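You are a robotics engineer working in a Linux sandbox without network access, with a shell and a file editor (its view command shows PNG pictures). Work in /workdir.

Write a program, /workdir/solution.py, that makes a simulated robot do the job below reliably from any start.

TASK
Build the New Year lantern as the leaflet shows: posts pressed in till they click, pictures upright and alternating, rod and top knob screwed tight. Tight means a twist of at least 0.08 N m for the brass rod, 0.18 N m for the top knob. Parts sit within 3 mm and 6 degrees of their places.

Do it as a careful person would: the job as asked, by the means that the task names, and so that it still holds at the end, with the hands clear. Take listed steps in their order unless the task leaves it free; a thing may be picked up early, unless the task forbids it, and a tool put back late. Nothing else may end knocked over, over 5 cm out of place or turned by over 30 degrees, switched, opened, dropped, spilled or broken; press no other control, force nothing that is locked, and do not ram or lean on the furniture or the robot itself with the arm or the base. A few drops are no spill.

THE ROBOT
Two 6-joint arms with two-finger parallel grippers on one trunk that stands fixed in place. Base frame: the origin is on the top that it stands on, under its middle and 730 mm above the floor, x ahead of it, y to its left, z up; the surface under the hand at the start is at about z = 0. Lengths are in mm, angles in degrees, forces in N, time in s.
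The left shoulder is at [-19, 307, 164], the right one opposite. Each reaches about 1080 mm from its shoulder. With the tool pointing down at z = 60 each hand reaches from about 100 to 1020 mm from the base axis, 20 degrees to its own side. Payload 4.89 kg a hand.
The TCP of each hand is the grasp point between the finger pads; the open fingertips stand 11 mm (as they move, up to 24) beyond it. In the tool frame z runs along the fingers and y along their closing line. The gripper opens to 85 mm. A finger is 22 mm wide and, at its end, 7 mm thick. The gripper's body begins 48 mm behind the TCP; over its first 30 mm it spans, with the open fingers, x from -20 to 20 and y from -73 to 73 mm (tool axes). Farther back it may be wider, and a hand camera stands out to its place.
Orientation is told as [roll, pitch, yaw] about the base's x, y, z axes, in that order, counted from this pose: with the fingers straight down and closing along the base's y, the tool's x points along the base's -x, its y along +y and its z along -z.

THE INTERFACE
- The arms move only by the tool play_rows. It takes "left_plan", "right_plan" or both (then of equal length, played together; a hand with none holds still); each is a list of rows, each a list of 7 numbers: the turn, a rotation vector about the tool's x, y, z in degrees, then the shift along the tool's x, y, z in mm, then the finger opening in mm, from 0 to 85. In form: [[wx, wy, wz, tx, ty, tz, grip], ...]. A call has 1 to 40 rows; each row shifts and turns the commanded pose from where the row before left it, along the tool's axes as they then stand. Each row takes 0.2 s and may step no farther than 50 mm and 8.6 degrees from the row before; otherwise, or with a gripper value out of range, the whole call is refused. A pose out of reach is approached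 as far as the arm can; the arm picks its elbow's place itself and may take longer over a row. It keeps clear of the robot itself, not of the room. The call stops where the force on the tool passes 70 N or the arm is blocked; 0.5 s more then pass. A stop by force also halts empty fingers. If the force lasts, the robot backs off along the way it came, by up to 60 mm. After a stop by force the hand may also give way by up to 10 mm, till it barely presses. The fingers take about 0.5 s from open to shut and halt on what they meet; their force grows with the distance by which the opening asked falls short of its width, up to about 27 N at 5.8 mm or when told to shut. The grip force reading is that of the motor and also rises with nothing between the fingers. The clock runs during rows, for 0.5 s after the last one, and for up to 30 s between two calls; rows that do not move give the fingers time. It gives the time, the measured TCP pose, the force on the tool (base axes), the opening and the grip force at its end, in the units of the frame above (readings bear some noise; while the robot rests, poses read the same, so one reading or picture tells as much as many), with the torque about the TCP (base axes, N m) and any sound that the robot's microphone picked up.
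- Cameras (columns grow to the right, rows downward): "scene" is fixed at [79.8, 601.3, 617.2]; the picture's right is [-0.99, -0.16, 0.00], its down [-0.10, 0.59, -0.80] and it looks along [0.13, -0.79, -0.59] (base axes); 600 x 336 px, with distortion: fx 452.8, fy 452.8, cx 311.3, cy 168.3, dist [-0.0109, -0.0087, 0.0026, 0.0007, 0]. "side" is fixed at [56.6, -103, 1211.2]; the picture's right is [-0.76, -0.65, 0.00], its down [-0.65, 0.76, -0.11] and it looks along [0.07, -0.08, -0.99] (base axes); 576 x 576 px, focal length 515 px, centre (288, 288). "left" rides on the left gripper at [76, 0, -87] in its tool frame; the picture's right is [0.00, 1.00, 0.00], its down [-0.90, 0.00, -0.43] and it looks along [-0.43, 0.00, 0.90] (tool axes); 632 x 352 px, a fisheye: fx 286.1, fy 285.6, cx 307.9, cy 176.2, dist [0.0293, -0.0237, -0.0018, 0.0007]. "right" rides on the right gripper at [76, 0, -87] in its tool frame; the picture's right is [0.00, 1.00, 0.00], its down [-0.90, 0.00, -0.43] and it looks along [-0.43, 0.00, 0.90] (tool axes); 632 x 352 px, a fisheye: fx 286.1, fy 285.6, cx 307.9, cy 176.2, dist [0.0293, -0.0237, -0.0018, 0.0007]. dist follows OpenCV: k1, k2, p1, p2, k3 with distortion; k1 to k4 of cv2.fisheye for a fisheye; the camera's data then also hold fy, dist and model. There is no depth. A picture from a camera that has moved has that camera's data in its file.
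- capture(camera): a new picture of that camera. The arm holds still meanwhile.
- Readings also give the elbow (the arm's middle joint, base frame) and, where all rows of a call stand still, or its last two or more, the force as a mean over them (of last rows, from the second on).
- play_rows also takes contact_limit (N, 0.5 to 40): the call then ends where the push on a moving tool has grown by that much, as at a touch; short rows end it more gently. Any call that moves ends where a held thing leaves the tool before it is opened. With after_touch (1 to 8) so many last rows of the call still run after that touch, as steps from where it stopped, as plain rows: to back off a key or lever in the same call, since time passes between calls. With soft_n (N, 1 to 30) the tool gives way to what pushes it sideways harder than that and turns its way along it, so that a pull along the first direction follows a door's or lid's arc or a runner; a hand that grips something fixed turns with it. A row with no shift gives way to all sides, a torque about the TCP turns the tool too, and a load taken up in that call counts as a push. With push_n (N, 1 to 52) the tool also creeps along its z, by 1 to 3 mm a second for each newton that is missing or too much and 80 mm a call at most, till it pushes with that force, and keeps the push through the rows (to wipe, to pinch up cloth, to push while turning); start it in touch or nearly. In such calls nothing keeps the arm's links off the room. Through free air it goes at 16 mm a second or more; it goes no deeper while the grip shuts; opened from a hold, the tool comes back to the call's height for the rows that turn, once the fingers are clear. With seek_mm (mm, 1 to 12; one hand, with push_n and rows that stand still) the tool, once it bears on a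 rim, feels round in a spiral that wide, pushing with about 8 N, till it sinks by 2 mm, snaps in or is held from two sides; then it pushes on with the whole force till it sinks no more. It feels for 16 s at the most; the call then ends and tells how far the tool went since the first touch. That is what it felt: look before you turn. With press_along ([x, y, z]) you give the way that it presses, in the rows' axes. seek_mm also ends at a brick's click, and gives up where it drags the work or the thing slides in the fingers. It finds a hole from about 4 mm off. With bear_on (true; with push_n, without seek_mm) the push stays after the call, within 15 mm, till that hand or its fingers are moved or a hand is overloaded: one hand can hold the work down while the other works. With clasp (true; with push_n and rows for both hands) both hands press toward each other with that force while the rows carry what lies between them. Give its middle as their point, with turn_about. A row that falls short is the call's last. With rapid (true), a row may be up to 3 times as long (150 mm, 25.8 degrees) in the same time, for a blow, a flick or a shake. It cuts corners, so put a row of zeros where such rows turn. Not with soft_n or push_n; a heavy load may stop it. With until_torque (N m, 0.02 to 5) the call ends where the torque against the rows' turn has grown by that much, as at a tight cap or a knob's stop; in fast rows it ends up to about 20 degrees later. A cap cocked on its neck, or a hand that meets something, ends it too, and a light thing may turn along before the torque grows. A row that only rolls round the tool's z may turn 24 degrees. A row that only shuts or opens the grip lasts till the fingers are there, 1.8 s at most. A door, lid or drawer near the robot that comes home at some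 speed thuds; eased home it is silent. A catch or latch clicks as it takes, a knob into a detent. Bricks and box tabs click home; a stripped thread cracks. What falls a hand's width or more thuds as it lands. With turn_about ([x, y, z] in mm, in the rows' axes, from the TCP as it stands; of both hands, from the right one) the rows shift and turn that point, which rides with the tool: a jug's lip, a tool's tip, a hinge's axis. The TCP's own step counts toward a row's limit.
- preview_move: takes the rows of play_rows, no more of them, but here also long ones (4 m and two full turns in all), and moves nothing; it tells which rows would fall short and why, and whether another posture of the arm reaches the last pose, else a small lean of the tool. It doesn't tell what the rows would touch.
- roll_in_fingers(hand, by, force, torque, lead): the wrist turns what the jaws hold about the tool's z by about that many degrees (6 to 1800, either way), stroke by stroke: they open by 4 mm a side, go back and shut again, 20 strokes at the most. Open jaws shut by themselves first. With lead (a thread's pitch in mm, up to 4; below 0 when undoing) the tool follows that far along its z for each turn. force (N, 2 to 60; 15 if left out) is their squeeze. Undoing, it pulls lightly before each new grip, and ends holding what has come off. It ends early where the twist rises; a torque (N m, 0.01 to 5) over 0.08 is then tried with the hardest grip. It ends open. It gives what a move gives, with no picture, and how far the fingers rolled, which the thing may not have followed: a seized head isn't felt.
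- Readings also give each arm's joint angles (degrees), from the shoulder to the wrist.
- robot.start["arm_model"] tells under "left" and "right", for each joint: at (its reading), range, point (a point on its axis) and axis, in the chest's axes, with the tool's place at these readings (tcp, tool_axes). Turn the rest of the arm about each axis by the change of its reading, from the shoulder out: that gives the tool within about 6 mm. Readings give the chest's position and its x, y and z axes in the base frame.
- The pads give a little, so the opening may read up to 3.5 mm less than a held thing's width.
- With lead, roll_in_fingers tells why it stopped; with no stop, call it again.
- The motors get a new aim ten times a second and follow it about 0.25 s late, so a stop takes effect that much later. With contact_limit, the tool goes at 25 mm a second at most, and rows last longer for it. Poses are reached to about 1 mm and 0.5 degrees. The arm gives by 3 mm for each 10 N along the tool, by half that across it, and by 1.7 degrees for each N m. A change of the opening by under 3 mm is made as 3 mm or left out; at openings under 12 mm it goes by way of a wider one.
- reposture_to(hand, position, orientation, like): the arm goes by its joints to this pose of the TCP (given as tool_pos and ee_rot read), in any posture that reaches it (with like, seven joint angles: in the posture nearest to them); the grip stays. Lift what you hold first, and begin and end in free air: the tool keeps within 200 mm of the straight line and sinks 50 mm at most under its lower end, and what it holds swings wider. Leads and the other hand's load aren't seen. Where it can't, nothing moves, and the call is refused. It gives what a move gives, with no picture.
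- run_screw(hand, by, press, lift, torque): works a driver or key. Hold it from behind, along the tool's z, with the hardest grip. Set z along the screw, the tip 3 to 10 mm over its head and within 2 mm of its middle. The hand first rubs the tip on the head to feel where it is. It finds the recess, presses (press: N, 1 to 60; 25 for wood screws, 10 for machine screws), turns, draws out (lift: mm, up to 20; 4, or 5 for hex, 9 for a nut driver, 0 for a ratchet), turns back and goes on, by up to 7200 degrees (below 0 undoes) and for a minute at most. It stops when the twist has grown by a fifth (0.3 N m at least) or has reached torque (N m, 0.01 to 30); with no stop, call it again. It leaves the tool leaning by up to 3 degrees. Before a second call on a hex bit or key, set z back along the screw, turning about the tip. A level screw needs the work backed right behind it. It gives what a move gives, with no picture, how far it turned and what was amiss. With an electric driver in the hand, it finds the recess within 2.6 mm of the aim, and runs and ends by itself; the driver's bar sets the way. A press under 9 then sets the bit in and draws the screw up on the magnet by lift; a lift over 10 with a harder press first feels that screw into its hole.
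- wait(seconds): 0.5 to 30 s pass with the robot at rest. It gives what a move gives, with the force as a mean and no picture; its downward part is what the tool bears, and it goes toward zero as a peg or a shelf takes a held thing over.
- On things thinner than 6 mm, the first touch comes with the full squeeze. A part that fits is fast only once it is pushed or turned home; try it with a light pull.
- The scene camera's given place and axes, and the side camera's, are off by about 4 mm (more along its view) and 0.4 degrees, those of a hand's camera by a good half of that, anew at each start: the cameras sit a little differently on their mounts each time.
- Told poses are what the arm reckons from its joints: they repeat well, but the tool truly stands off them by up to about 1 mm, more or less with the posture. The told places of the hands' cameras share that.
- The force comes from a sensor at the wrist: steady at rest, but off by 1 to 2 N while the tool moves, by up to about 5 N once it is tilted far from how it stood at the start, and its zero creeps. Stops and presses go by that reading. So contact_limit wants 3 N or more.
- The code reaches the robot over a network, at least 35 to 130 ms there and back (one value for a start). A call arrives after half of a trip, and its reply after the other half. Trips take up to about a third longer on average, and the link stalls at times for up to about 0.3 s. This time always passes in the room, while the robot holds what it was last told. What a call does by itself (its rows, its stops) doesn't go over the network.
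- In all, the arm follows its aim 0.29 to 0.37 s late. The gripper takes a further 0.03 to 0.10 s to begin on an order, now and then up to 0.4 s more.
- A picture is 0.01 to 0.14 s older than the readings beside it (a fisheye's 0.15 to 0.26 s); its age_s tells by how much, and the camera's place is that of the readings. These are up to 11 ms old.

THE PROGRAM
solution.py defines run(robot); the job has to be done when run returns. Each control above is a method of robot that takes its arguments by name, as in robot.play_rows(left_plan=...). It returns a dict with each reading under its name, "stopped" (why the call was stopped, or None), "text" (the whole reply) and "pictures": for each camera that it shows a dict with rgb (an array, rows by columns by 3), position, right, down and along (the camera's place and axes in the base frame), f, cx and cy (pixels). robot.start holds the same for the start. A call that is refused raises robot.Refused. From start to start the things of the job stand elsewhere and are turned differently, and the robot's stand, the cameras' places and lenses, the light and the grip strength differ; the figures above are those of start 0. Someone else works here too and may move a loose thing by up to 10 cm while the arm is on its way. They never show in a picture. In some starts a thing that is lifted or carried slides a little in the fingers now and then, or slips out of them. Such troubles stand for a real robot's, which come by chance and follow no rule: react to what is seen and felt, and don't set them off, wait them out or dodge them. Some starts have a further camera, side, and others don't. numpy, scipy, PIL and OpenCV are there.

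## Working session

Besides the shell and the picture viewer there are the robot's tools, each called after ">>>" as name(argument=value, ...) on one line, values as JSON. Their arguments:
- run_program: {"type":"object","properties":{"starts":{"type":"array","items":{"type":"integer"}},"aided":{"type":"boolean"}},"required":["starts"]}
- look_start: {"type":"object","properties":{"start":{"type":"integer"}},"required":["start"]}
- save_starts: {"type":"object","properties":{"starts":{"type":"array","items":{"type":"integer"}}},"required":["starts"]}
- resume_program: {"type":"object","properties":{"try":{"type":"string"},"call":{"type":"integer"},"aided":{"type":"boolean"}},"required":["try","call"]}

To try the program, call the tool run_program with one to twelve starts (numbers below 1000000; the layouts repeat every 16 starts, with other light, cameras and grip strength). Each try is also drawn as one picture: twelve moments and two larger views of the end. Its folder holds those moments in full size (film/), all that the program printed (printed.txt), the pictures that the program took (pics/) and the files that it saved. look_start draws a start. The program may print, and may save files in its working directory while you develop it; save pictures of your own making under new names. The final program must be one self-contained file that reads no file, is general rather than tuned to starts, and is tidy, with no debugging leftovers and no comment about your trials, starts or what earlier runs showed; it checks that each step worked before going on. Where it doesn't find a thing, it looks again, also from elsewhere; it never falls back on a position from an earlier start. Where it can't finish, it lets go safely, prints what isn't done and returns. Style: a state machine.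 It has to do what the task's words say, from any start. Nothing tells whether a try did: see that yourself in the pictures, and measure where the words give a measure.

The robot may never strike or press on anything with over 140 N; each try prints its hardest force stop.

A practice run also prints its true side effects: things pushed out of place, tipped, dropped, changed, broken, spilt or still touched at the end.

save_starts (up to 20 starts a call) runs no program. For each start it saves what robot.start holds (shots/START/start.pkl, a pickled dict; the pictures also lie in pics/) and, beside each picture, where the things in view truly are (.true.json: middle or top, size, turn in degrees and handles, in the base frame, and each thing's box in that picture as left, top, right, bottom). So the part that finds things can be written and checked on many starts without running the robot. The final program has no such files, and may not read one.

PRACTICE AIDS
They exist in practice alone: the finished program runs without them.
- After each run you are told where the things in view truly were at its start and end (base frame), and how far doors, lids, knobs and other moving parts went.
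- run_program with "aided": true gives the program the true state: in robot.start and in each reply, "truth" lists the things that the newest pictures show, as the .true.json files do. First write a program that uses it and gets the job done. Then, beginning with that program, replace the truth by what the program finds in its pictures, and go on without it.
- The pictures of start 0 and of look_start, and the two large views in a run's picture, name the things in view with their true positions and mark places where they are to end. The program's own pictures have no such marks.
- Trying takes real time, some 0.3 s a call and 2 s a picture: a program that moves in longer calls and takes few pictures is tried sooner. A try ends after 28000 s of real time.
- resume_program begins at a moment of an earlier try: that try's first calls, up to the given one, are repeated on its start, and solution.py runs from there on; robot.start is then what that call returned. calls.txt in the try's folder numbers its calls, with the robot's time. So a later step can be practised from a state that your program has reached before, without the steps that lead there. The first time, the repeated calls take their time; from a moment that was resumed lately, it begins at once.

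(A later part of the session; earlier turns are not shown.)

```bash
cd /workdir && cat src/e_find.py src/f_eye.py
```

```text
# ---------------------------------------------------------------- finding things by their colours

LEVELS = (3, 9, 18, 26, 45, 65, 90, 115, 150)
TABLE_LOW, TABLE_HIGH = vec(-90, -1150), vec(760, 420)


class Evidence:
    """What colour several views give each place in a grid over the table."""

    def __init__(self, views, low=TABLE_LOW, high=TABLE_HIGH, step=4.0, levels=LEVELS):
        self.step, self.levels = step, levels
        self.places = np.dstack(np.meshgrid(*[np.arange(a, b, step) for a, b in zip(low, high)], indexing="ij"))
        self.weight = np.zeros((len(levels), *self.places.shape[:2]), np.float32)
        self.votes = np.zeros((*self.weight.shape, len(COLOURS)), np.float32)
        for view in views:
            self.add(view)

    def at_level(self, z):
        return np.dstack([self.places, np.full(self.places.shape[:2], z)])

    def add(self, view):
        for k, z in enumerate(self.levels):
            points = self.at_level(z)
            pixels = view.pixels(points)
            weight = view.shows(pixels) * np.minimum(1, 550 ** 2 / np.sum((points - view.camera.p) ** 2, 2))
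            self.weight[k] += weight
            self.votes[k] += sample(view.colours, pixels) * weight[..., None]

    def share(self, level, colour):
        return self.votes[level] @ colour / (self.weight[level] + 0.2)

    def scores(self, members):
        """For each place, how well these kinds, at these poses from it, agree with the colours."""
        reach = max(np.abs(pose(kind.skin)[:, :2]).max() for kind, pose in members) + 26
        line = np.arange(-math.ceil(reach / self.step), math.ceil(reach / self.step) + 1) * self.step
        window = np.dstack(np.meshgrid(line, line, [0.0], indexing="ij"))
        gaps = lambda kind, z: np.min([point_gaps(pose.inverse()(window + z * UP), kind.blocks)
                                       for other, pose in members if other is kind], 0).reshape(window.shape[:2])
        mean = lambda image, mask: cv2.filter2D(image, -1, (mask / max(1, mask.sum())).astype(np.float32),
                                                borderType=cv2.BORDER_CONSTANT)
        per_kind, nearest = [], np.full(window.shape[:2], math.inf)
        for kind in dict.fromkeys(kind for kind, _ in members):
            layers, areas = [], []
            for k, z in enumerate(self.levels):
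                gap = gaps(kind, z)
                nearest = np.minimum(nearest, gap)
                if gap.min() < 0.5:
                    share = self.share(k, kind.colour)
                    layers.append(mean(share, gap < 1) - 0.7 * mean(share, (gap > 5) & (gap < 18)))
                    areas.append(np.sum(gap < 1) ** 2)
            per_kind.append(np.average(layers, 0, areas))
        top = max(pose(kind.skin)[:, 2].max() for kind, pose in members)
        if top < 30 and reach < 60:
            per_kind[0] -= 0.5 * mean(self.share(self.levels.index(65), members[0][0].colour), nearest < 1)
        around = (nearest > 8) & (nearest < 26)
        wood = self.share(0, paint(wood=1))
        bare = mean(wood, around) / (mean(self.weight[0] / (self.weight[0] + 0.2), around) + 0.05)
        return np.mean(per_kind, 0) * ramp(bare, 0.1, 0.5 if top > 30 or reach > 60 else 0.8)

    def best(self, members, yaws=(0,), taken=NO_SOLIDS):
        """The pose on the table, off the taken places, at which the members agree best with the colours; its score."""
        allowed = (footprint_gaps(self.places.reshape(-1, 2), taken) > 4).reshape(self.places.shape[:2])
        found = []
        for yaw in yaws:
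            scores = allowed * self.scores([(kind, flat((0, 0), yaw) @ pose) for kind, pose in members])
            at = np.unravel_index(scores.argmax(), scores.shape)
            found.append((flat(self.places[at], yaw), float(scores[at])))
        return max(found, key=lambda pair: pair[1])


FAR = 2000.0


class Backdrop:
    """A view's verdict on places: for those of a colour that no known thing accounts for, against those without it."""

    def __init__(self, view, things, colour):
        self.view, self.eye = view, view.camera.p
        self.depth, worth = np.full(view.open.shape, FAR, np.float32), np.ones(view.open.shape, np.float32)
        for thing in things:
            corners, into = view.pixels(thing.points), thing.pose.inverse()
            low, high = np.clip([corners.min(0) - 8, corners.max(0) + 8], 0, view.open.shape[::-1]).astype(int)
            columns, rows = np.mgrid[low[0]:high[0], low[1]:high[1]].reshape(2, -1)
            behind = cover(into(self.eye + FAR * view.rays(np.c_[columns, rows])), into(self.eye), thing.kind.blocks, 2.5)
            self.depth[rows, columns] = np.minimum(self.depth[rows, columns], FAR * (1 - behind))
            if thing.kind not in (RACK, STAND):
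                worth[rows[behind > 0], columns[behind > 0]] = 0.3
        own = np.minimum(view.colours @ colour, 1)
        self.layers = np.dstack([own * worth - 0.5 * (1 - own), view.open, self.depth]).astype(np.float32)

    def verdicts(self, points):
        """The verdict on each point, and whether it is in sight."""
        verdict, shown, depth = np.moveaxis(sample(self.layers, self.view.pixels(points), cv2.INTER_NEAREST), -1, 0)
        seen = shown * (np.linalg.norm(points - self.eye, axis=-1) < depth + 6)
        return np.stack([verdict * seen, seen])

    def leads(self, count, draw):
        """The eye's place and a ray through a pixel that speaks for the thing, so many times."""
        odds = (np.maximum(self.layers[..., 0], 0) ** 2 * self.view.open).ravel().astype(float) + 1e-9
        rows, columns = np.unravel_index(draw.choice(len(odds), count, p=odds / odds.sum()), self.view.open.shape)
        return np.c_[np.tile(self.eye, (count, 1)), self.view.rays(np.c_[columns, rows])]


def likely_poses(backdrops, solids, rests, yaws, tumble, centre, reach):
    """The few poses near the centre in which these solids agree best with the backdrops.

    Poses are drawn from the rests, turned by an angle within yaws; with tumble, half of them also lean any way by
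    about so many degrees and may lie on top of other things. The best are then improved by small random steps.
    """
    draw = np.random.default_rng(0)
    size = np.hypot(solids[:, 4], solids[:, 5]) + solids[:, 6] + 14
    cloud = draw.uniform(vec((solids[:, :2] - size[:, None]).min(0), solids[:, 7].min() - 14),
                         vec((solids[:, :2] + size[:, None]).max(0), solids[:, 8].max() + 14), (20000, 3))
    gaps = point_gaps(cloud, solids)
    body, halo = cloud[gaps < -0.7][:32], cloud[(gaps > 5) & (gaps < 14)][:16]
    middle = body.mean(0)
    probes = np.vstack([body, halo]) - middle

    def scores(places, axes, leaning):
        points = places[:, None] + probes @ axes.transpose(0, 2, 1)
        verdicts, seen = sum(backdrop.verdicts(points) for backdrop in backdrops)
        score = (verdicts[:, :32].mean(1) - 0.4 * verdicts[:, 32:].mean(1)) / (seen[:, :32].mean(1) + 1)
        return score - 0.05 * leaning - (points[:, :32, 2].min(1) < 0) - (np.linalg.norm((places - centre)[:, :2], axis=1) > reach)

    leads = np.vstack([backdrop.leads(60000 // len(backdrops), draw) for backdrop in backdrops])
    count = len(leads)
    leaning = (draw.random(count) < 0.5) & (tumble > 0)
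    chosen = draw.integers(0, len(rests), count)
    axes = turn(draw.normal(0, tumble, (count, 3)) * leaning[:, None]) @ turn(np.outer(draw.uniform(*yaws, count), UP))
    axes = axes @ np.array([rest.R for rest in rests])[chosen]
    lifted = draw.exponential(25, count) * (draw.random(count) < 0.6) - (probes[:32] @ axes[:, 2].T).min(0) + 2
    heights = np.where(leaning, lifted, vec(*[rest(middle)[2] for rest in rests])[chosen])
    anchors = np.einsum("nij,nj->ni", axes, probes[draw.integers(0, 32, count)])
    places = leads[:, :3] + leads[:, 3:] * ((heights + anchors[:, 2] - leads[:, 2]) / leads[:, 5])[:, None] - anchors
    near = np.flatnonzero(np.linalg.norm((places - centre)[:, :2], axis=1) < reach)[:25000]
    if not len(near):
        return []
    kept = near[np.argsort(-scores(places[near], axes[near], leaning[near]))[:120]]
    places, axes, leaning = places[kept], axes[kept], leaning[kept]
    for step in 9 * 0.78 ** np.arange(10):
        free = np.where(leaning[:, None], 1, (1, 1, 0, 0, 0, 1))
        changes = draw.normal(0, step, (12, len(places), 6)) * free * (np.arange(12) > 0)[:, None, None]
        tried = places + changes[..., :3], turn(changes[..., 3:].reshape(-1, 3)).reshape(12, -1, 3, 3) @ axes
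        merits = scores(tried[0].reshape(-1, 3), tried[1].reshape(-1, 3, 3), np.tile(leaning, 12)).reshape(12, -1)
        best = merits.argmax(0), np.arange(len(places))
        places, axes = tried[0][best], tried[1][best]
    found = []
    for k in np.argsort(-merits[best]):
        if len(found) < 4 and all(norm(places[k] - places[other]) > 15 for other in found):
            found.append(k)
    return [(Pose(places[k] - axes[k] @ middle, axes[k]), float(merits[best][k])) for k in found]


# ---------------------------------------------------------------- looking

TABLE_SPOTS = np.array([(x, y, 20) for x in range(-60, 700, 40) for y in range(-1100, 320, 40)], float)
HULL_STEP, HULL_LEVELS = 20.0, vec(12, 35, 65, 100, 140, 185, 235, 290)
GOOD_FIT = 0.42


class Sighting(collections.namedtuple("Sighting", "pose on_edges tone")):
    """A fitted pose, the share of the outline that lies on edges there, and the share that has the right colour."""

    @property
    def good(self):
        if self.tone is None:
            return self.on_edges > GOOD_FIT
        return self.tone > 0.4 and self.on_edges > GOOD_FIT * (1.4 - self.tone)


def sight(view, camera, spots, blockers):
    """How well a hand camera at this pose would see each spot, from 0 to 1."""
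    rays, centres = spots - camera.p, blockers[:, :3] - camera.p
    away = np.linalg.norm(rays, axis=1)
    along = unit(rays) @ centres.T
    passing = np.sum(centres ** 2, 1) - along ** 2
    covered = np.any((passing < blockers[:, 3] ** 2) & (along > 0) & (along < away[:, None]), 1)
    return view.shows(view.pixels(spots, camera)) * ~covered * np.minimum(1, -rays[:, 2] / away * (520 / away) ** 2)


def vantages(swings, count=900):
    """Joint angles that hold the hand high over the table."""
    draw = np.random.default_rng(0).uniform
    for _ in range(count):
        lift, bend = draw(-25, 40), draw(25, 115)
        q = vec(swings[int(draw(0, len(swings)))], lift, 0, bend, lift + bend + draw(-55, 45), draw(45, 135),
                draw(-160, 160))
        points, tool = chain(q)
        if 380 < tool.p[2] < 680 and (points[5] - ARM_BASE) @ heading(q[0]) > 130:
            yield q


def arm_bulk(q):
    return np.vstack([PEDESTAL, arm_balls(chain(q)[0])[:-5]])


def clutter_seen(views, known):
    """Solids for what stands on the table besides the known things: all that no view looks past to bare wood."""
    cells = np.dstack(np.meshgrid(*[np.arange(a, b, HULL_STEP) for a, b in zip(TABLE_LOW + 20, TABLE_HIGH + (0, 300))],
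                                  indexing="ij"))
    points = np.concatenate([np.broadcast_to(cells, (len(HULL_LEVELS), *cells.shape)),
                             np.broadcast_to(HULL_LEVELS[:, None, None, None], (len(HULL_LEVELS), *cells.shape[:2], 1))], 3)
    free = np.zeros(points.shape[:3], bool)
    for view in views:
        wood = cv2.erode(((view.colours[..., 0] > 0.4) * view.open).astype(np.uint8), np.ones((5, 5), np.uint8))
        free |= sample(wood, view.pixels(points), cv2.INTER_NEAREST) > 0
    height = vec(0, HULL_LEVELS + 15)[np.cumprod(~free, 0).sum(0)]
    ground = points[0].reshape(-1, 3)
    footprints = np.vstack([known, solid(ARM_BASE, 0, SHOULDER_SWEEP), solid((0, 0), 0, 70)])
    height[footprint_gaps(ground, footprints).reshape(height.shape) < 38] = 0
    table = np.flatnonzero(free[0][(cells[:, 0, 0] > 100) & (cells[:, 0, 0] < 520)].mean(0) > 0.4)
    edge = cells[0, table.min(), 1] - HULL_STEP
    height[:, :table.min() + 3] = 0
    labels, _ = ndimage.label(height)
    height[np.bincount(labels.ravel())[labels] < 4] = 0
    height = ndimage.maximum_filter(height, 2)[1::2, 1::2]
    centres = cells[1::2, 1::2] - HULL_STEP / 2
    solids = [solid(centres[at], height[at], 0, (HULL_STEP, HULL_STEP)) for at in zip(*np.nonzero(height))]
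    return np.vstack(solids + [solid((300, edge - 500), 12, 0, (600, 500))]), edge


class Eye:
    """Takes pictures with the hand cameras, and finds and measures things in them."""

    def __init__(self, arm, world):
        self.arm, self.world = arm, world
        self.mount = CAMERA_MOUNT
        self.lens = View(arm.robot.start["pictures"]["right"], arm.tool)

    def snap(self, hand="right"):
        picture = self.arm.robot.capture(camera=hand)["pictures"][hand]
        reply = self.arm.reply
        view = View(picture, read_tool(reply, hand), reply[hand + "_finger_gap"],
                    self.mount if hand == "right" else CAMERA_MOUNT)
        view.hide(np.vstack([MAST, arm_bulk(self.arm.joints), arm_bulk(vec(reply["left_joint angles"])) * (1, -1, 1, 1)]))
        return view

    def look_round(self, count, seen, swings=None, interest=1.0):
        """Views from the high places that add most to what has been seen of the table's spots."""
        room = self.arm.room()
        least = vec(22, -math.inf if swings is not None else 10, 8)
        swings = np.arange(-120.0, 70, 10) if swings is None else swings
        places = np.array([q for q in vantages(swings) if np.all(room(q) > least)]).reshape(-1, 7)
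        sights = np.array([sight(self.lens, tool_at(q) @ CAMERA_MOUNT, TABLE_SPOTS,
                                 np.vstack([self.world.fixed, arm_bulk(q)])) for q in places])
        untried, views = np.ones(len(places), bool), []
        while len(views) < count and untried.any():
            gain = (interest * np.exp(-seen) * (1 - np.exp(-sights))).sum(1)
            best = np.argmax(untried * (gain + 1e-6) / (900 + np.abs(places - self.arm.joints).max(1)))
            way = find_route(self.arm.joints, places[best], room, tries=0)
            if way is None and abs(places[best, 0] - self.arm.joints[0]) > 5:
                untried &= places[:, 0] != places[best, 0]
            untried[best] = False
            if way is not None and self.arm.follow(way):
                views.append(self.snap())
                seen += sights[best]
        return views

    def look_at(self, point, distance, yaw=None, lean=0.0):
        """A view of the point from about this far, yaw and lean, or from as near to that as there is room."""
        room, now = self.arm.room(), self.arm.joints
        sides = (-0.9, 0.9) if self.arm.held and self.arm.held.kind.radius > 40 else (0,)
        options = []
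        for turned, leant, away, aside in itertools.product(range(-180, 180, 20), (0, -20, -40, 20, 40), (1, 1.3, 1.7), sides):
            axes = tool_axes(turned + (yaw or 0), lean + leant)
            camera = Pose(R=axes) @ CAMERA_MOUNT
            q = joints_for(Pose(point - camera.p - away * distance * camera.R @ unit(vec(aside, 0, 1)), axes))
            if q is not None:
                change = np.abs(q - now).max() / 4 if yaw is None else abs(turned)
                options.append((change + 1.5 * abs(leant) + 100 * away, q))
        fitting = (q for _, q in sorted(options, key=lambda option: option[0]) if np.all(room(q) > (18, 6, 5))
                   and sight(self.lens, tool_at(q) @ CAMERA_MOUNT, point[None], arm_bulk(q))[0] > 0)
        for q in itertools.islice(fitting, 12):
            way = find_route(self.arm.joints, q, room, tries=0)
            if way is not None and self.arm.follow(way):
                return self.snap()
        return None

    def look_about(self, point, distance, stances):
        """Views of the point, each from a stance: a turn from where the hand is, a share of the distance, a lean."""
        yaw, way = bearing(-self.arm.tool.R[:, 0]), 1 if self.arm.joints[6] > 0 else -1
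        views = [self.look_at(point, share * distance, yaw + way * turned, lean) for turned, share, lean in stances]
        return [view for view in views if view]

    def shape_of(self, members):
        """The outline function of some things together, in the frame of the first."""
        if len(members) == 1:
            return members[0].kind.outline
        seats = [members[0].pose.inverse() @ thing.pose for thing in members]
        solids = np.vstack([thing.solids(seat) for thing, seat in zip(members, seats)])

        def shape(eye):
            outline = np.vstack([moved(seat, thing.kind.outline(seat.inverse()(eye)))
                                 for thing, seat in zip(members, seats)])
            return outline[~hidden(outline[:, :3], eye, solids)]

        return shape

    def blockers(self, members, views):
        """The solids of the other things that may hide these."""
        solids, middle = self.world.known(members), members[0].pose.p
        reach = max(norm((view.camera.p - middle)[:2]) for view in views) + 110
        return solids[footprint_gaps(middle[None], solids, nearest=False)[0] < reach]

    def likeness(self, views, thing, pose, blockers):
        """The share of the thing's body that has its colour in the views, or None where it is out of sight."""
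        points = pose(thing.kind.core)
        shares = vec([], *[sample(view.colours, view.pixels(points))[in_sight(view, points, blockers)] @ thing.kind.colour
                           for view in views])
        return float(np.minimum(shares, 1).mean()) if len(shares) > 3 else None

    def sighting(self, views, members, shifts, turns, slack):
        """Fits the pose of the first of some things, near where it is thought to be, to the views."""
        thing, shape, blockers = members[0], self.shape_of(members), self.blockers(members, views)
        pose = search_outline(views, shape, thing.pose, shifts, turns, blockers)
        pose, on_edges, _ = fit_outline(views, shape, pose, slack, blockers)
        return Sighting(pose, on_edges, self.likeness(views, thing, pose, blockers) if len(members) == 1 else None)

    def measure(self, views, thing, shifts=disc(0), turns=(0,), slack=None, alone=False):
        """Looks for a thing, with all that it holds, near where it should be; notes where it is if it is found."""
        members = [thing] if alone else self.world.group(thing)
        seen = self.sighting(views, members, shifts, turns, thing.slack if slack is None else slack)
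        note("measure", thing, seen.pose, seen.on_edges, seen.tone, views, None, seen.good)
        if seen.good:
            thing.put(seen.pose, thing.holder)
        return seen.good

    def confirm(self, view, thing, *search, **options):
        """Measures a thing that has to be there; one that has just been searched for is believed without that."""
        believed, thing.just_found = thing.just_found, False
        if not self.measure([view], thing, *search, **options) and not believed:
            raise Missing(thing)

    def upright_lead(self, views, pane, blockers):
        """How much busier the band near a pane's top looks than the same band near its bottom, from -1 to 1."""
        busy = []
        for band in (TELLING_BAND, 2 * pane.kind.middle - TELLING_BAND):
            spreads = []
            for view in views:
                side = pane.pose.R[:, 1] @ unit(view.camera.p - pane.pose(pane.kind.middle))
                points = pane.pose(band + (0, math.copysign(2, side), 0))
                points = points[in_sight(view, points, blockers)]
                if abs(side) > 0.3 and len(points) > 0.4 * len(band):
                    spreads.append(norm(sample(view.tones, view.pixels(points)).std(0)))
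            busy.append(np.median(spreads) if spreads else 0.025)
        return (busy[0] - busy[1]) / sum(busy)

    def candidates(self, views, thing, centre, reach, guesses):
        """Sightings of a thing, however it lies, within reach of the centre; the most convincing first."""
        kind, members, last = thing.kind, self.world.group(thing), thing.pose
        others = [other for other in self.world.things if other.pose and other not in members]
        thing.put(Pose())
        coloured = [member for member in members if member.kind not in (RACK, STAND)] or members
        backdrops = [Backdrop(view, others, np.max([member.kind.colour for member in coloured], 0)) for view in views]
        solids = np.vstack([member.solids() for member in coloured])
        if len(members) > 1 or kind in (RACK, STAND):
            drawn = [Pose()], (last.yaw - 28, last.yaw + 28), 0
        else:
            drawn = [Pose(), kind.lying or Pose()], (0, 360), 90 if kind.lying else 15
        poses = likely_poses(backdrops, solids, *drawn, centre, reach) + [(guess, 0.1) for guess in guesses]
        if kind.lying:
            poses += [(pose @ Pose(2 * kind.middle, turn((180, 0, 0))), score) for pose, score in poses]
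        turns = range(-30, 30, 3) if kind.fold == 6 and len(members) == 1 else range(-6, 7, 2)
        found = []
        for pose, score in poses:
            thing.put(pose)
            seen = self.sighting(views, members, disc(8, 1.3), turns, vec(6, 6, 6, 6, 6, 6 * bool(kind.fold)))
            thing.put(kind.resting(seen.pose) or seen.pose)
            seen = self.sighting(views, members, disc(0), (0,), thing.slack)
            thing.put(seen.pose)
            sunk = -point_gaps(thing.points, self.world.known(members)).min()
            lead = self.upright_lead(views, thing, self.blockers(members, views)) if kind in PANES else 0.0
            note("candidate", thing, seen, score, sunk, lead, views)
            found.append((score + seen.on_edges + 0.5 * (seen.tone or 0.5) + 0.3 * lead - 0.03 * max(0, sunk - 3), seen))
        thing.put(last)
        return [seen for _, seen in sorted(found, key=lambda pair: -pair[0])]

    def search(self, thing, guesses=()):
        """Finds a thing anew, near where it was last or else anywhere on the table; tells whether it did."""
        kind, last, seen = thing.kind, thing.pose, np.zeros(len(TABLE_SPOTS))
        centre = last(kind.middle) * (1, 1, 0) if last else ARM_BASE * (1, 1, 0)
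        sides, views = ((0, 1, 0), (110, 1, -15), (220, 1, 0)), []
        for reach in (230, 450, FAR) if last else (FAR, FAR):
            near = np.linalg.norm(TABLE_SPOTS - centre, axis=1) < reach
            views += self.look_about(centre, 380, sides) if reach < 300 else self.look_round(5, seen, None, near + 0.02)
            tried = []
            for far in self.candidates(views, thing, centre, reach, guesses) if views else ():
                middle = far.pose(kind.middle)
                if len(tried) < 2 and (far.tone or 1) > 0.3 and all(norm(middle - other) > 40 for other in tried):
                    tried.append(middle)
                    thing.put(far.pose)
                    close = self.look_about(middle, 200 + kind.radius, sides)
                    best = self.candidates(close, thing, middle, 40, [far.pose, *guesses])[0] if len(close) > 1 else far
                    if best.good and best.on_edges > 0.45:
                        thing.put(best.pose)
                        thing.just_found = True
                        return True
            thing.put(last)
        return False

    def settle_on(self, views, thing):
        """Lays a roughly placed thing on its edges in several far views."""
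        members = self.world.group(thing)
        shape, blockers = self.shape_of(members), self.world.known(members)
        views = sorted((view for view in views if view.shows(view.pixels(thing.pose(thing.kind.skin))).mean() > 0.6),
                       key=lambda view: norm(view.camera.p - thing.pose.p))[:4]
        if views:
            pose = search_outline(views, shape, thing.pose, disc(18, 2), range(-10, 11, 2), blockers)
            thing.put(fit_outline(views, shape, pose, thing.slack, blockers, (3, 2))[0])

    def calibrate(self, base):
        """Fits the camera's place on the hand to views of the base from several sides."""
        views = self.look_about(base.pose((0, 0, BASE_TOP)), 190, (
            (0, 1, 0), (80, 1.6, 0), (160, 1, -20), (240, 1, 0), (240, 1.2, -55), (300, 1.05, 25), (40, 1.2, -50)))
        if len(views) < 5:
            raise Trouble("there is no room to look at the base")
        self.confirm(views[0], base, disc(12), range(-8, 9, 2))
        pose, on_edges, mount = fit_outline(views, BASE.outline, base.pose, base.slack, self.blockers([base], views),
                                            (9, 6, 4, 3, 2, 2), vec(3, 3, 3, 0.5, 0.5, 0.5))
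        note("calibrate", base, pose, on_edges, CAMERA_MOUNT.inverse() @ mount)
        if on_edges < GOOD_FIT:
            raise Trouble("the views of the base do not agree")
        base.put(pose)
        self.mount = mount
```

```bash
cd /workdir && cat src/g_plan.py src/h_hand.py
```

```text
# ---------------------------------------------------------------- choosing grips

PAD = np.array([(x, 0, z) for x in np.linspace(-11, 11, 12) for z in np.linspace(-36, 0, 19)])
ANY_YAW = [flat((0, 0), yaw) for yaw in range(0, 360, 15)]
ANY_LEAN = (0, 15, -15, 30, -30, 45, -45, -60)
COMFORT = vec(7, 14, 12)
BACK_OFF = 55.0
# The rack's slots are open at their ends, so a pane can only turn the rack on the spot or pull it along its length.
TOW_STEPS = (flat((0, 16)), flat((0, -16)), flat((0, 0), 10), flat((0, 0), -10))

Hold = collections.namedtuple("Hold", "width low top places leans spare")
HOLDS = {
    BASE: Hold(8, 27.5, 37, ANY_YAW, ANY_LEAN, 26),
    ROD: Hold(14, 118, 155, ANY_YAW, ANY_LEAN[:-1], 18),
    RING: Hold(58, 1.5, 10, ANY_YAW, (-60, -66, -54, 0, 30, -30), 18),
    TUBE: Hold(55, 32, 70, ANY_YAW, (-60, -66, -54, 45, 55, 0, 25, -25, -42), 20),
    POST: Hold(14, 68, 101, ANY_YAW, ANY_LEAN[:-1], 14),
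    CROWN: Hold(34.6, 1.5, 10, [side_place(k) @ flat((0, 0), yaw) for k in range(6) for yaw in (0, 180)],
                (-33, 33, -42, 42, -24, 24), 14),
    BLOSSOM: Hold(4, 105, 126, ANY_YAW[::12], (-20, 20, -28, 28, -36, 36, -45, 45), 11),
    ROOF: Hold(33, 44.5, 56, ANY_YAW, ANY_LEAN, 20),
    JADE: Hold(30, 1.5, 10, ANY_YAW, ANY_LEAN, 20),
    KNOB: Hold(26, 2, 16, ANY_YAW, ANY_LEAN, 20),
    STAND: Hold(78, 3, 20, [flat((0, y), yaw) for y in (-74, 74) for yaw in (-90, 90)], (0, -25, 25, -40, 40, -50, 50), 7),
}
HOLDS[BAMBOO] = HOLDS[BLOSSOM]

Grip = collections.namedtuple("Grip", "tool width opening cost")
Move = collections.namedtuple("Move", "grip goal way_in way_out merit")
Tow = collections.namedtuple("Tow", "handle grip way_in path")


def tow_path(start, allowed, wanted):
    """The shortest chain of allowed poses, in tow steps, that ends at a wanted one; or None."""
    queue, seen = [(0, 0, [start], None)], {(0, 0, 0)}
    while queue and len(seen) < 5000:
        cost, _, path, last = heapq.heappop(queue)
        for step in TOW_STEPS:
            pose = path[-1] @ step
            cell = tuple(np.rint(vec((pose.p - start.p)[:2], wrap(pose.yaw - start.yaw)) / 10))
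            if cell not in seen:
                seen.add(cell)
                if allowed(pose):
                    if wanted(pose):
                        return path + [pose]
                    heapq.heappush(queue, (cost + (1 if step is last else 3), len(seen), path + [pose], step))
    return None


def pinch(place, low, top, lean, width):
    """The tool pose whose pads reach down to low and have the place in the middle of what they touch below top."""
    axes = tool_axes(place.yaw, lean)
    pad = (PAD + fingertip(width) * UP) @ axes.T
    floor = pad[:, 2].min()
    touching = pad[pad[:, 2] < floor + top - low]
    return Pose(vec(place.p[:2] - touching[:, :2].mean(0), low - floor), axes)


@functools.cache
def upright_grips(kind):
    """The ways to take a part that stands upright, as tool poses in its own frame."""
    hold = HOLDS[kind]
    return [Grip(pinch(place, hold.low, hold.top, lean, hold.width), hold.width, hold.width + hold.spare, 0.04 * rank)
            for place in hold.places for rank, lean in enumerate(hold.leans)]


def grips_on(thing):
    return upright_grips(thing.kind) if thing.pose.tilt < 12 else []


def pose_key(pose):
    return np.rint(np.append(pose.p, 100 * pose.R) + 0.123).astype(int).tobytes()


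def alike(a, b):
    return norm(a.p - b.p) < 25 and np.trace(a.R.T @ b.R) > 2.94


def symmetries(kind):
    return ANY_YAW[::len(ANY_YAW) // kind.fold] if kind.fold else ANY_YAW


class Planner:
    """Chooses how to take a thing so that it can also be put where it has to go."""

    def __init__(self, arm, world):
        self.arm, self.world = arm, world
        self.failed = []

    def judge(self, opening, ignore):
        """A function that tells how comfortably the hand gets through some tool poses; below 0 it doesn't."""
        room, known = self.world.room(opening, ignore=ignore), {}
        low, high = self.world.swing_range(self.arm.joints[0], ignore)

        def comfort(tool):
            key = pose_key(tool)
            if key not in known:
                q = joints_for(tool)
                barred = q is None or not low < q[0] < high or any(alike(tool, bad) for bad in self.failed)
                known[key] = -1.0 if barred else float(np.min((room(q) - (0.5, 2, 0)) / COMFORT))
            return known[key]

        def merit(tools):
            values = []
            for tool in tools:
                values.append(min(comfort(tool), 2.0))
                if values[-1] < 0:
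                    return -1.0
            return min(*values, 1.0) + 0.15 * np.mean(values)

        return merit

    @staticmethod
    def way(tool, merit, up):
        """The merit of going straight up from the tool pose and of the better way to back off, and that way."""
        straight = [tool + z * UP for z in np.linspace(5, up, 2 + int(up / 45))]
        if joints_for(tool - 4 * UP) is None or merit(straight) < 0:
            return -1.0, UP
        return max(((merit(straight + [tool + along * s for s in (BACK_OFF / 2, BACK_OFF)]), along)
                    for along in (UP, -tool.R[:, 2])), key=lambda pair: pair[0])

    def placings(self, thing, goals, rise, upright, grips=None):
        """The moves that bring the thing, once held, down from rise above one of the goals; the best first."""
        grips = upright_grips(thing.kind) if grips is None else grips
        judges = {opening: self.judge(opening, self.world.group(thing)) for opening in {grip.opening for grip in grips}}
        known, moves = {}, []
        for grip, goal in itertools.product(grips, goals):
            tool, merit = goal @ grip.tool, judges[grip.opening]
            key = (grip.opening, pose_key(tool))
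            if key not in known:
                value, way_out = self.way(tool, merit, rise) if tool.R[2, 2] < -0.999 or not upright else (-1.0, UP)
                if upright and value >= 0:
                    value = min(value, merit([Pose(tool.p + 5 * UP, yawed(angle) @ tool.R) for angle in range(-100, 101, 20)]))
                known[key] = (value - abs(joints_for(tool + 5 * UP)[6]) / 1200, way_out) if value >= 0 else None
            if known[key]:
                moves.append(Move(grip, goal, UP, known[key][1], max(0.0, known[key][0])))
        return sorted(moves, key=lambda move: -move.merit)

    def moves(self, thing, goals, rise, lift, upright=False):
        """The moves that lift the thing and bring it down from rise above one of the goals; the best first."""
        grips, pose = grips_on(thing), thing.pose
        judges = {opening: self.judge(opening, self.world.group(thing)) for opening in {grip.opening for grip in grips}}
        takings = {id(grip): self.way(pose @ grip.tool, judges[grip.opening], lift) for grip in grips}
        moves = []
        for move in self.placings(thing, goals, rise, upright, [grip for grip in grips if takings[id(grip)][0] >= 0]):
            taking, way_in = takings[id(move.grip)]
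            merit = 0.7 * min(taking, move.merit) + 0.15 * (taking + move.merit)
            moves.append(move._replace(way_in=way_in, merit=merit * (1 - move.grip.cost)))
        return sorted(moves, key=lambda move: -move.merit)

    def reaches(self, tool, opening):
        """Whether there is a plain route from where the arm is to this tool pose."""
        return find_route(self.arm.joints, joints_for(tool), self.world.room(opening), tries=0) is not None

    def passable(self, thing, moves, lift, rise):
        """The best of the moves for which there are routes to the thing and with it to the goal, or None."""
        rejected = []
        for move in moves:
            taking, giving = thing.pose @ move.grip.tool, move.goal @ move.grip.tool
            if len(rejected) > 24:
                break
            if any(alike(tool, bad) for bad in rejected for tool in (taking, giving)):
                continue
            room = self.world.room_holding(thing, move.grip.tool.inverse(), move.grip.width)
            if not self.reaches(taking + BACK_OFF * move.way_in, move.grip.opening):
                rejected.append(taking)
            elif find_route(joints_for(taking + lift * UP), joints_for(giving + rise * UP), room, tries=0) is None:
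                rejected.append(giving)
            else:
                return move
        return None

    def tow(self, holder, handles, wanted, table_edge, ignore=()):
        """How to slide a holder by one of the handles to a wanted pose, were some things out of the way, or None."""
        start, group = holder.pose, self.world.group(holder)
        ways = []
        for handle in handles:
            taking = self.judge(upright_grips(handle.kind)[0].opening, [handle, *ignore])
            ways += [(*self.way(handle.pose @ grip.tool, taking, 10), handle, grip) for grip in grips_on(handle)]
        ways = sorted((way for way in ways if way[0] >= 0), key=lambda way: norm(way[2].pose.p - start.p) / 400 - way[0])
        others = np.vstack([self.world.solids([*group, *ignore]), solid((0, 0), 0, 62), solid(ARM_BASE, 0, 85),
                            solid((300, table_edge - 470), 0, 0, (600, 500))])
        others = others[footprint_gaps(start.p[None], others, nearest=False)[0] < 420]
        rim = holder.kind.skin[holder.kind.skin[:, 2] == 0]
        least = min(6.0, footprint_gaps(start(rim), others).min() - 1)
        towing = self.judge(upright_grips(handles[0].kind)[0].opening, [*group, *ignore])
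        riders = np.vstack([holder.kind.blocks] + [rider.solids(rider.seat) for rider in group[1:]])

        def clear(pose):
            return footprint_gaps(pose(rim), others).min() >= least

        def held(hold, pose):
            return (clear(pose) and towing([pose @ hold]) >= 0 and
                    solid_gaps(arm_balls(chain(joints_for(pose @ hold))[0]), solids_at(pose, riders)).min() > 2)

        for _, way_in, handle, grip in ways[:10] if tow_path(start, clear, wanted) else ():
            tool = handle.pose @ grip.tool
            hold = start.inverse() @ tool
            if ignore or self.reaches(tool + BACK_OFF * way_in, grip.opening):
                path = tow_path(start, functools.partial(held, hold),
                                lambda pose: wanted(pose) and towing([pose @ hold + BACK_OFF * UP]) >= 0)
                if path:
                    return Tow(handle, grip, way_in, path)
        return None


# ---------------------------------------------------------------- handling the parts

NUDGES = [0 * UP] + [reach * heading(angle + 40 * reach) for reach in (0.7, 1.4, 2.1) for angle in (0, 180, 60, 240, 120, 300)]
SLIDES = np.linspace(0 * UP, -20 * UP, 21)
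HOVER = 24.0


class Hand:
    """Takes, fits, presses and screws the parts."""

    def __init__(self, arm, eye, planner):
        self.arm, self.eye, self.planner, self.world = arm, eye, planner, arm.world

    def approach(self, thing, grip, way_in):
        """Brings the open fingers near the thing and measures it from there."""
        arm = self.arm
        arm.opening = grip.opening
        self.go(thing.pose @ grip.tool + BACK_OFF * way_in)
        view = [self.eye.snap()]
        if thing.holder is not None:
            if not self.eye.measure(view, thing.holder, disc(12, 1.5), (-4, -2, 0, 2, 4)):
                raise Missing(thing.holder)
            play = bool(thing.kind.fold)
            found = self.eye.measure(view, thing, np.linspace(-7, 7, 15)[:, None] * thing.pose.R[:, 0] * play,
                                     slack=vec(3, 0.4, 0, 0.5, 0.1, 0.3) * play)
        else:
            found = self.eye.measure(view, thing, disc(16, 1.25), range(-6, 7, 2) if thing.kind.fold else (0,))
        if not found:
            raise Missing(thing)

    def go(self, tool):
        try:
            self.arm.travel(tool)
        except Slipped:
            raise
        except Trouble:
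            self.planner.failed.append(tool)
            raise

    def grasp(self, thing, grip, way_in):
        """Closes the fingers on a thing that has just been measured."""
        arm, tool = self.arm, thing.pose @ grip.tool
        arm.ease(tool + (BACK_OFF - 8) * way_in)
        if not arm.line(tool, 5, contact_limit=5):
            arm.shift(BACK_OFF / 2 * way_in, 10)
            self.planner.failed.append(tool + 5 * UP)
            raise Missing(thing)
        arm.set_fingers(grip.width - 3.5 if thing.kind is TUBE else 0)
        note("grasp", thing, grip, arm)
        if not max(0.6, grip.width - 5) < arm.gap < grip.width + 3:
            arm.set_fingers(grip.opening)
            arm.shift(BACK_OFF * way_in, 15)
            raise Missing(thing)
        meant, found = grip.tool.inverse(), arm.tool.inverse() @ thing.pose
        swivel = turn(rotvec_of(found.R @ meant.R.T) * (0, 1, 0))
        thing.put(arm.tool @ Pose((found.p[0], meant.p[1], found.p[2]), swivel @ meant.R), arm)
        arm.held, arm.least_gap = thing, arm.gap - min(3.0, 0.6 * arm.gap)

    def let_go(self, opening, pose=None, holder=None):
        thing, self.arm.held = self.arm.held, None
        thing.put(pose or thing.pose, holder)
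        self.arm.set_fingers(opening)

    def tow(self, holder, tow):
        """Slides a holder over the table."""
        arm, handle = self.arm, tow.handle
        self.approach(handle, tow.grip, tow.way_in)
        start, slot = holder.pose, handle.seat
        self.grasp(handle, tow.grip, tow.way_in)
        hold = start.inverse() @ arm.tool
        tools = [start @ tow.path[0].inverse() @ pose @ hold for pose in tow.path]
        try:
            arm.play([a.towards(b, k / 4) for a, b in zip(tools, tools[1:]) for k in (1, 2, 3, 4)], contact_limit=10)
        finally:
            pose = arm.tool @ hold.inverse()
            pose = flat(pose.p, pose.yaw)
            self.let_go(tow.grip.opening, *((pose, None) if handle is holder else (start @ slot, holder)))
            holder.put(pose)
        arm.shift(BACK_OFF * UP, 12)
        if not self.eye.measure([self.eye.snap()], holder, disc(14, 1.5), range(-6, 7, 2)):
            raise Missing(holder)

    def measure_held(self, view, gauged=False):
        """Finds how the held thing sits in the fingers: as it was taken, or slid down in them."""
        thing = self.arm.held
        taken, height, twist = thing.seat, thing.pose.p[2], 0.5 * bool(thing.kind.fold)
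        slid = not gauged and self.eye.measure([view], thing, SLIDES, slack=vec(0.3, 0.3, 3, 0.2, 0.2, twist), alone=True)
        if not slid or thing.pose.p[2] > height - 2.5:
            thing.seat = taken
            if not self.eye.measure([view], thing, slack=vec(0.8, 0.8, 0.2, 0.3, 0.3, twist), alone=True):
                raise Trouble(f"the {thing.kind.name} is not seen in the fingers")

    def gauge(self, pose):
        """Touches the held thing down at a pose that lies on a known surface, which tells how far it hangs down."""
        arm, tool = self.arm, self.tool_for(pose)
        arm.ease(tool + (arm.aim.p[2] - tool.p[2]) * UP)
        above = arm.aim
        self.lower(tool, limit=4, beyond=6)
        arm.held.put(arm.held.pose + (pose.p[2] - arm.held.pose.p[2]) * UP, arm)
        arm.line(above, 10)

    def tool_for(self, pose):
        """The tool pose that holds the held thing at this pose."""
        return pose @ self.arm.held.seat.inverse()

    def lower(self, tool, gates=(), limit=5.0, beyond=1.5):
        """Goes straight down to the tool pose, slowly past the gates; gives the height at which a touch stopped it."""
        heights, z = [], self.arm.aim.p[2] - tool.p[2]
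        while z > -beyond:
            z = max(-beyond, z - np.clip(np.abs(z - vec(gates, 0)).min() - 4, 1.2, 4.8))
            heights.append(z)
        self.arm.play([tool + z * UP for z in heights], contact_limit=limit)
        note("lower", self.arm, tool)
        return self.arm.tool.p[2] - tool.p[2]

    def feel_in(self, tool, gates, beyond=1.5, within=2.5):
        """Lowers the held thing into its place, and feels round where it catches on a rim. Gives the tool pose there."""
        caught, centre, tries = math.inf, tool, iter(NUDGES)
        while True:
            left = self.lower(tool, vec(gates, caught), beyond=beyond)
            if left < max(within, min(gates, default=0) - 3.5):
                return tool
            if left < caught - 3:
                caught, centre, tries = left, tool, iter(NUDGES[1:])
            nudge = next(tries, None)
            if nudge is None:
                raise Trouble(f"the {self.arm.held.kind.name} does not go in")
            tool = centre + nudge
            self.arm.shift(2.5 * UP)
            self.arm.settle(tool + (caught + 3) * UP)

    def press(self, top, force):
        """Presses straight down on a point with the shut fingertips; tells whether it snapped."""
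        arm = self.arm
        merit = self.planner.judge(0, ())
        tools = [Pose(top + fingertip(0) * UP, tool_axes(yaw)) for yaw in range(0, 360, 15)]
        tool = max(tools, key=lambda tool: merit([tool + z * UP for z in (12, 30, 50)]) - tool.gap_to(arm.tool)[1] / 400)
        arm.opening, arm.snapped = 0.0, False
        self.go(tool + 30 * UP)
        arm.ease(tool + 6 * UP)
        self.lower(tool, limit=6, beyond=12)
        for push in (force * 0.5, force * 0.75, force):
            if not arm.snapped:
                arm.play([arm.aim] * 8, push_n=push)
        arm.line(tool + 45 * UP, 15)
        return arm.snapped

    def screw(self, torque):
        """Turns what the fingers hold until it is this tight, and leaves the fingers open."""
        arm, thing = self.arm, self.arm.held
        thing.put(thing.pose)
        arm.held = None
        for _ in range(5):
            arm.reply = arm.robot.roll_in_fingers(hand="right", by=1080, force=15, torque=torque, lead=1.25)
            arm.aim, arm.opening = arm.tool, min(arm.gap, 85.0)
            note("screw", arm)
            if "torque asked for" in (arm.reply["stopped"] or ""):
                return
        raise Trouble(f"the {thing.kind.name} does not come tight")
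```

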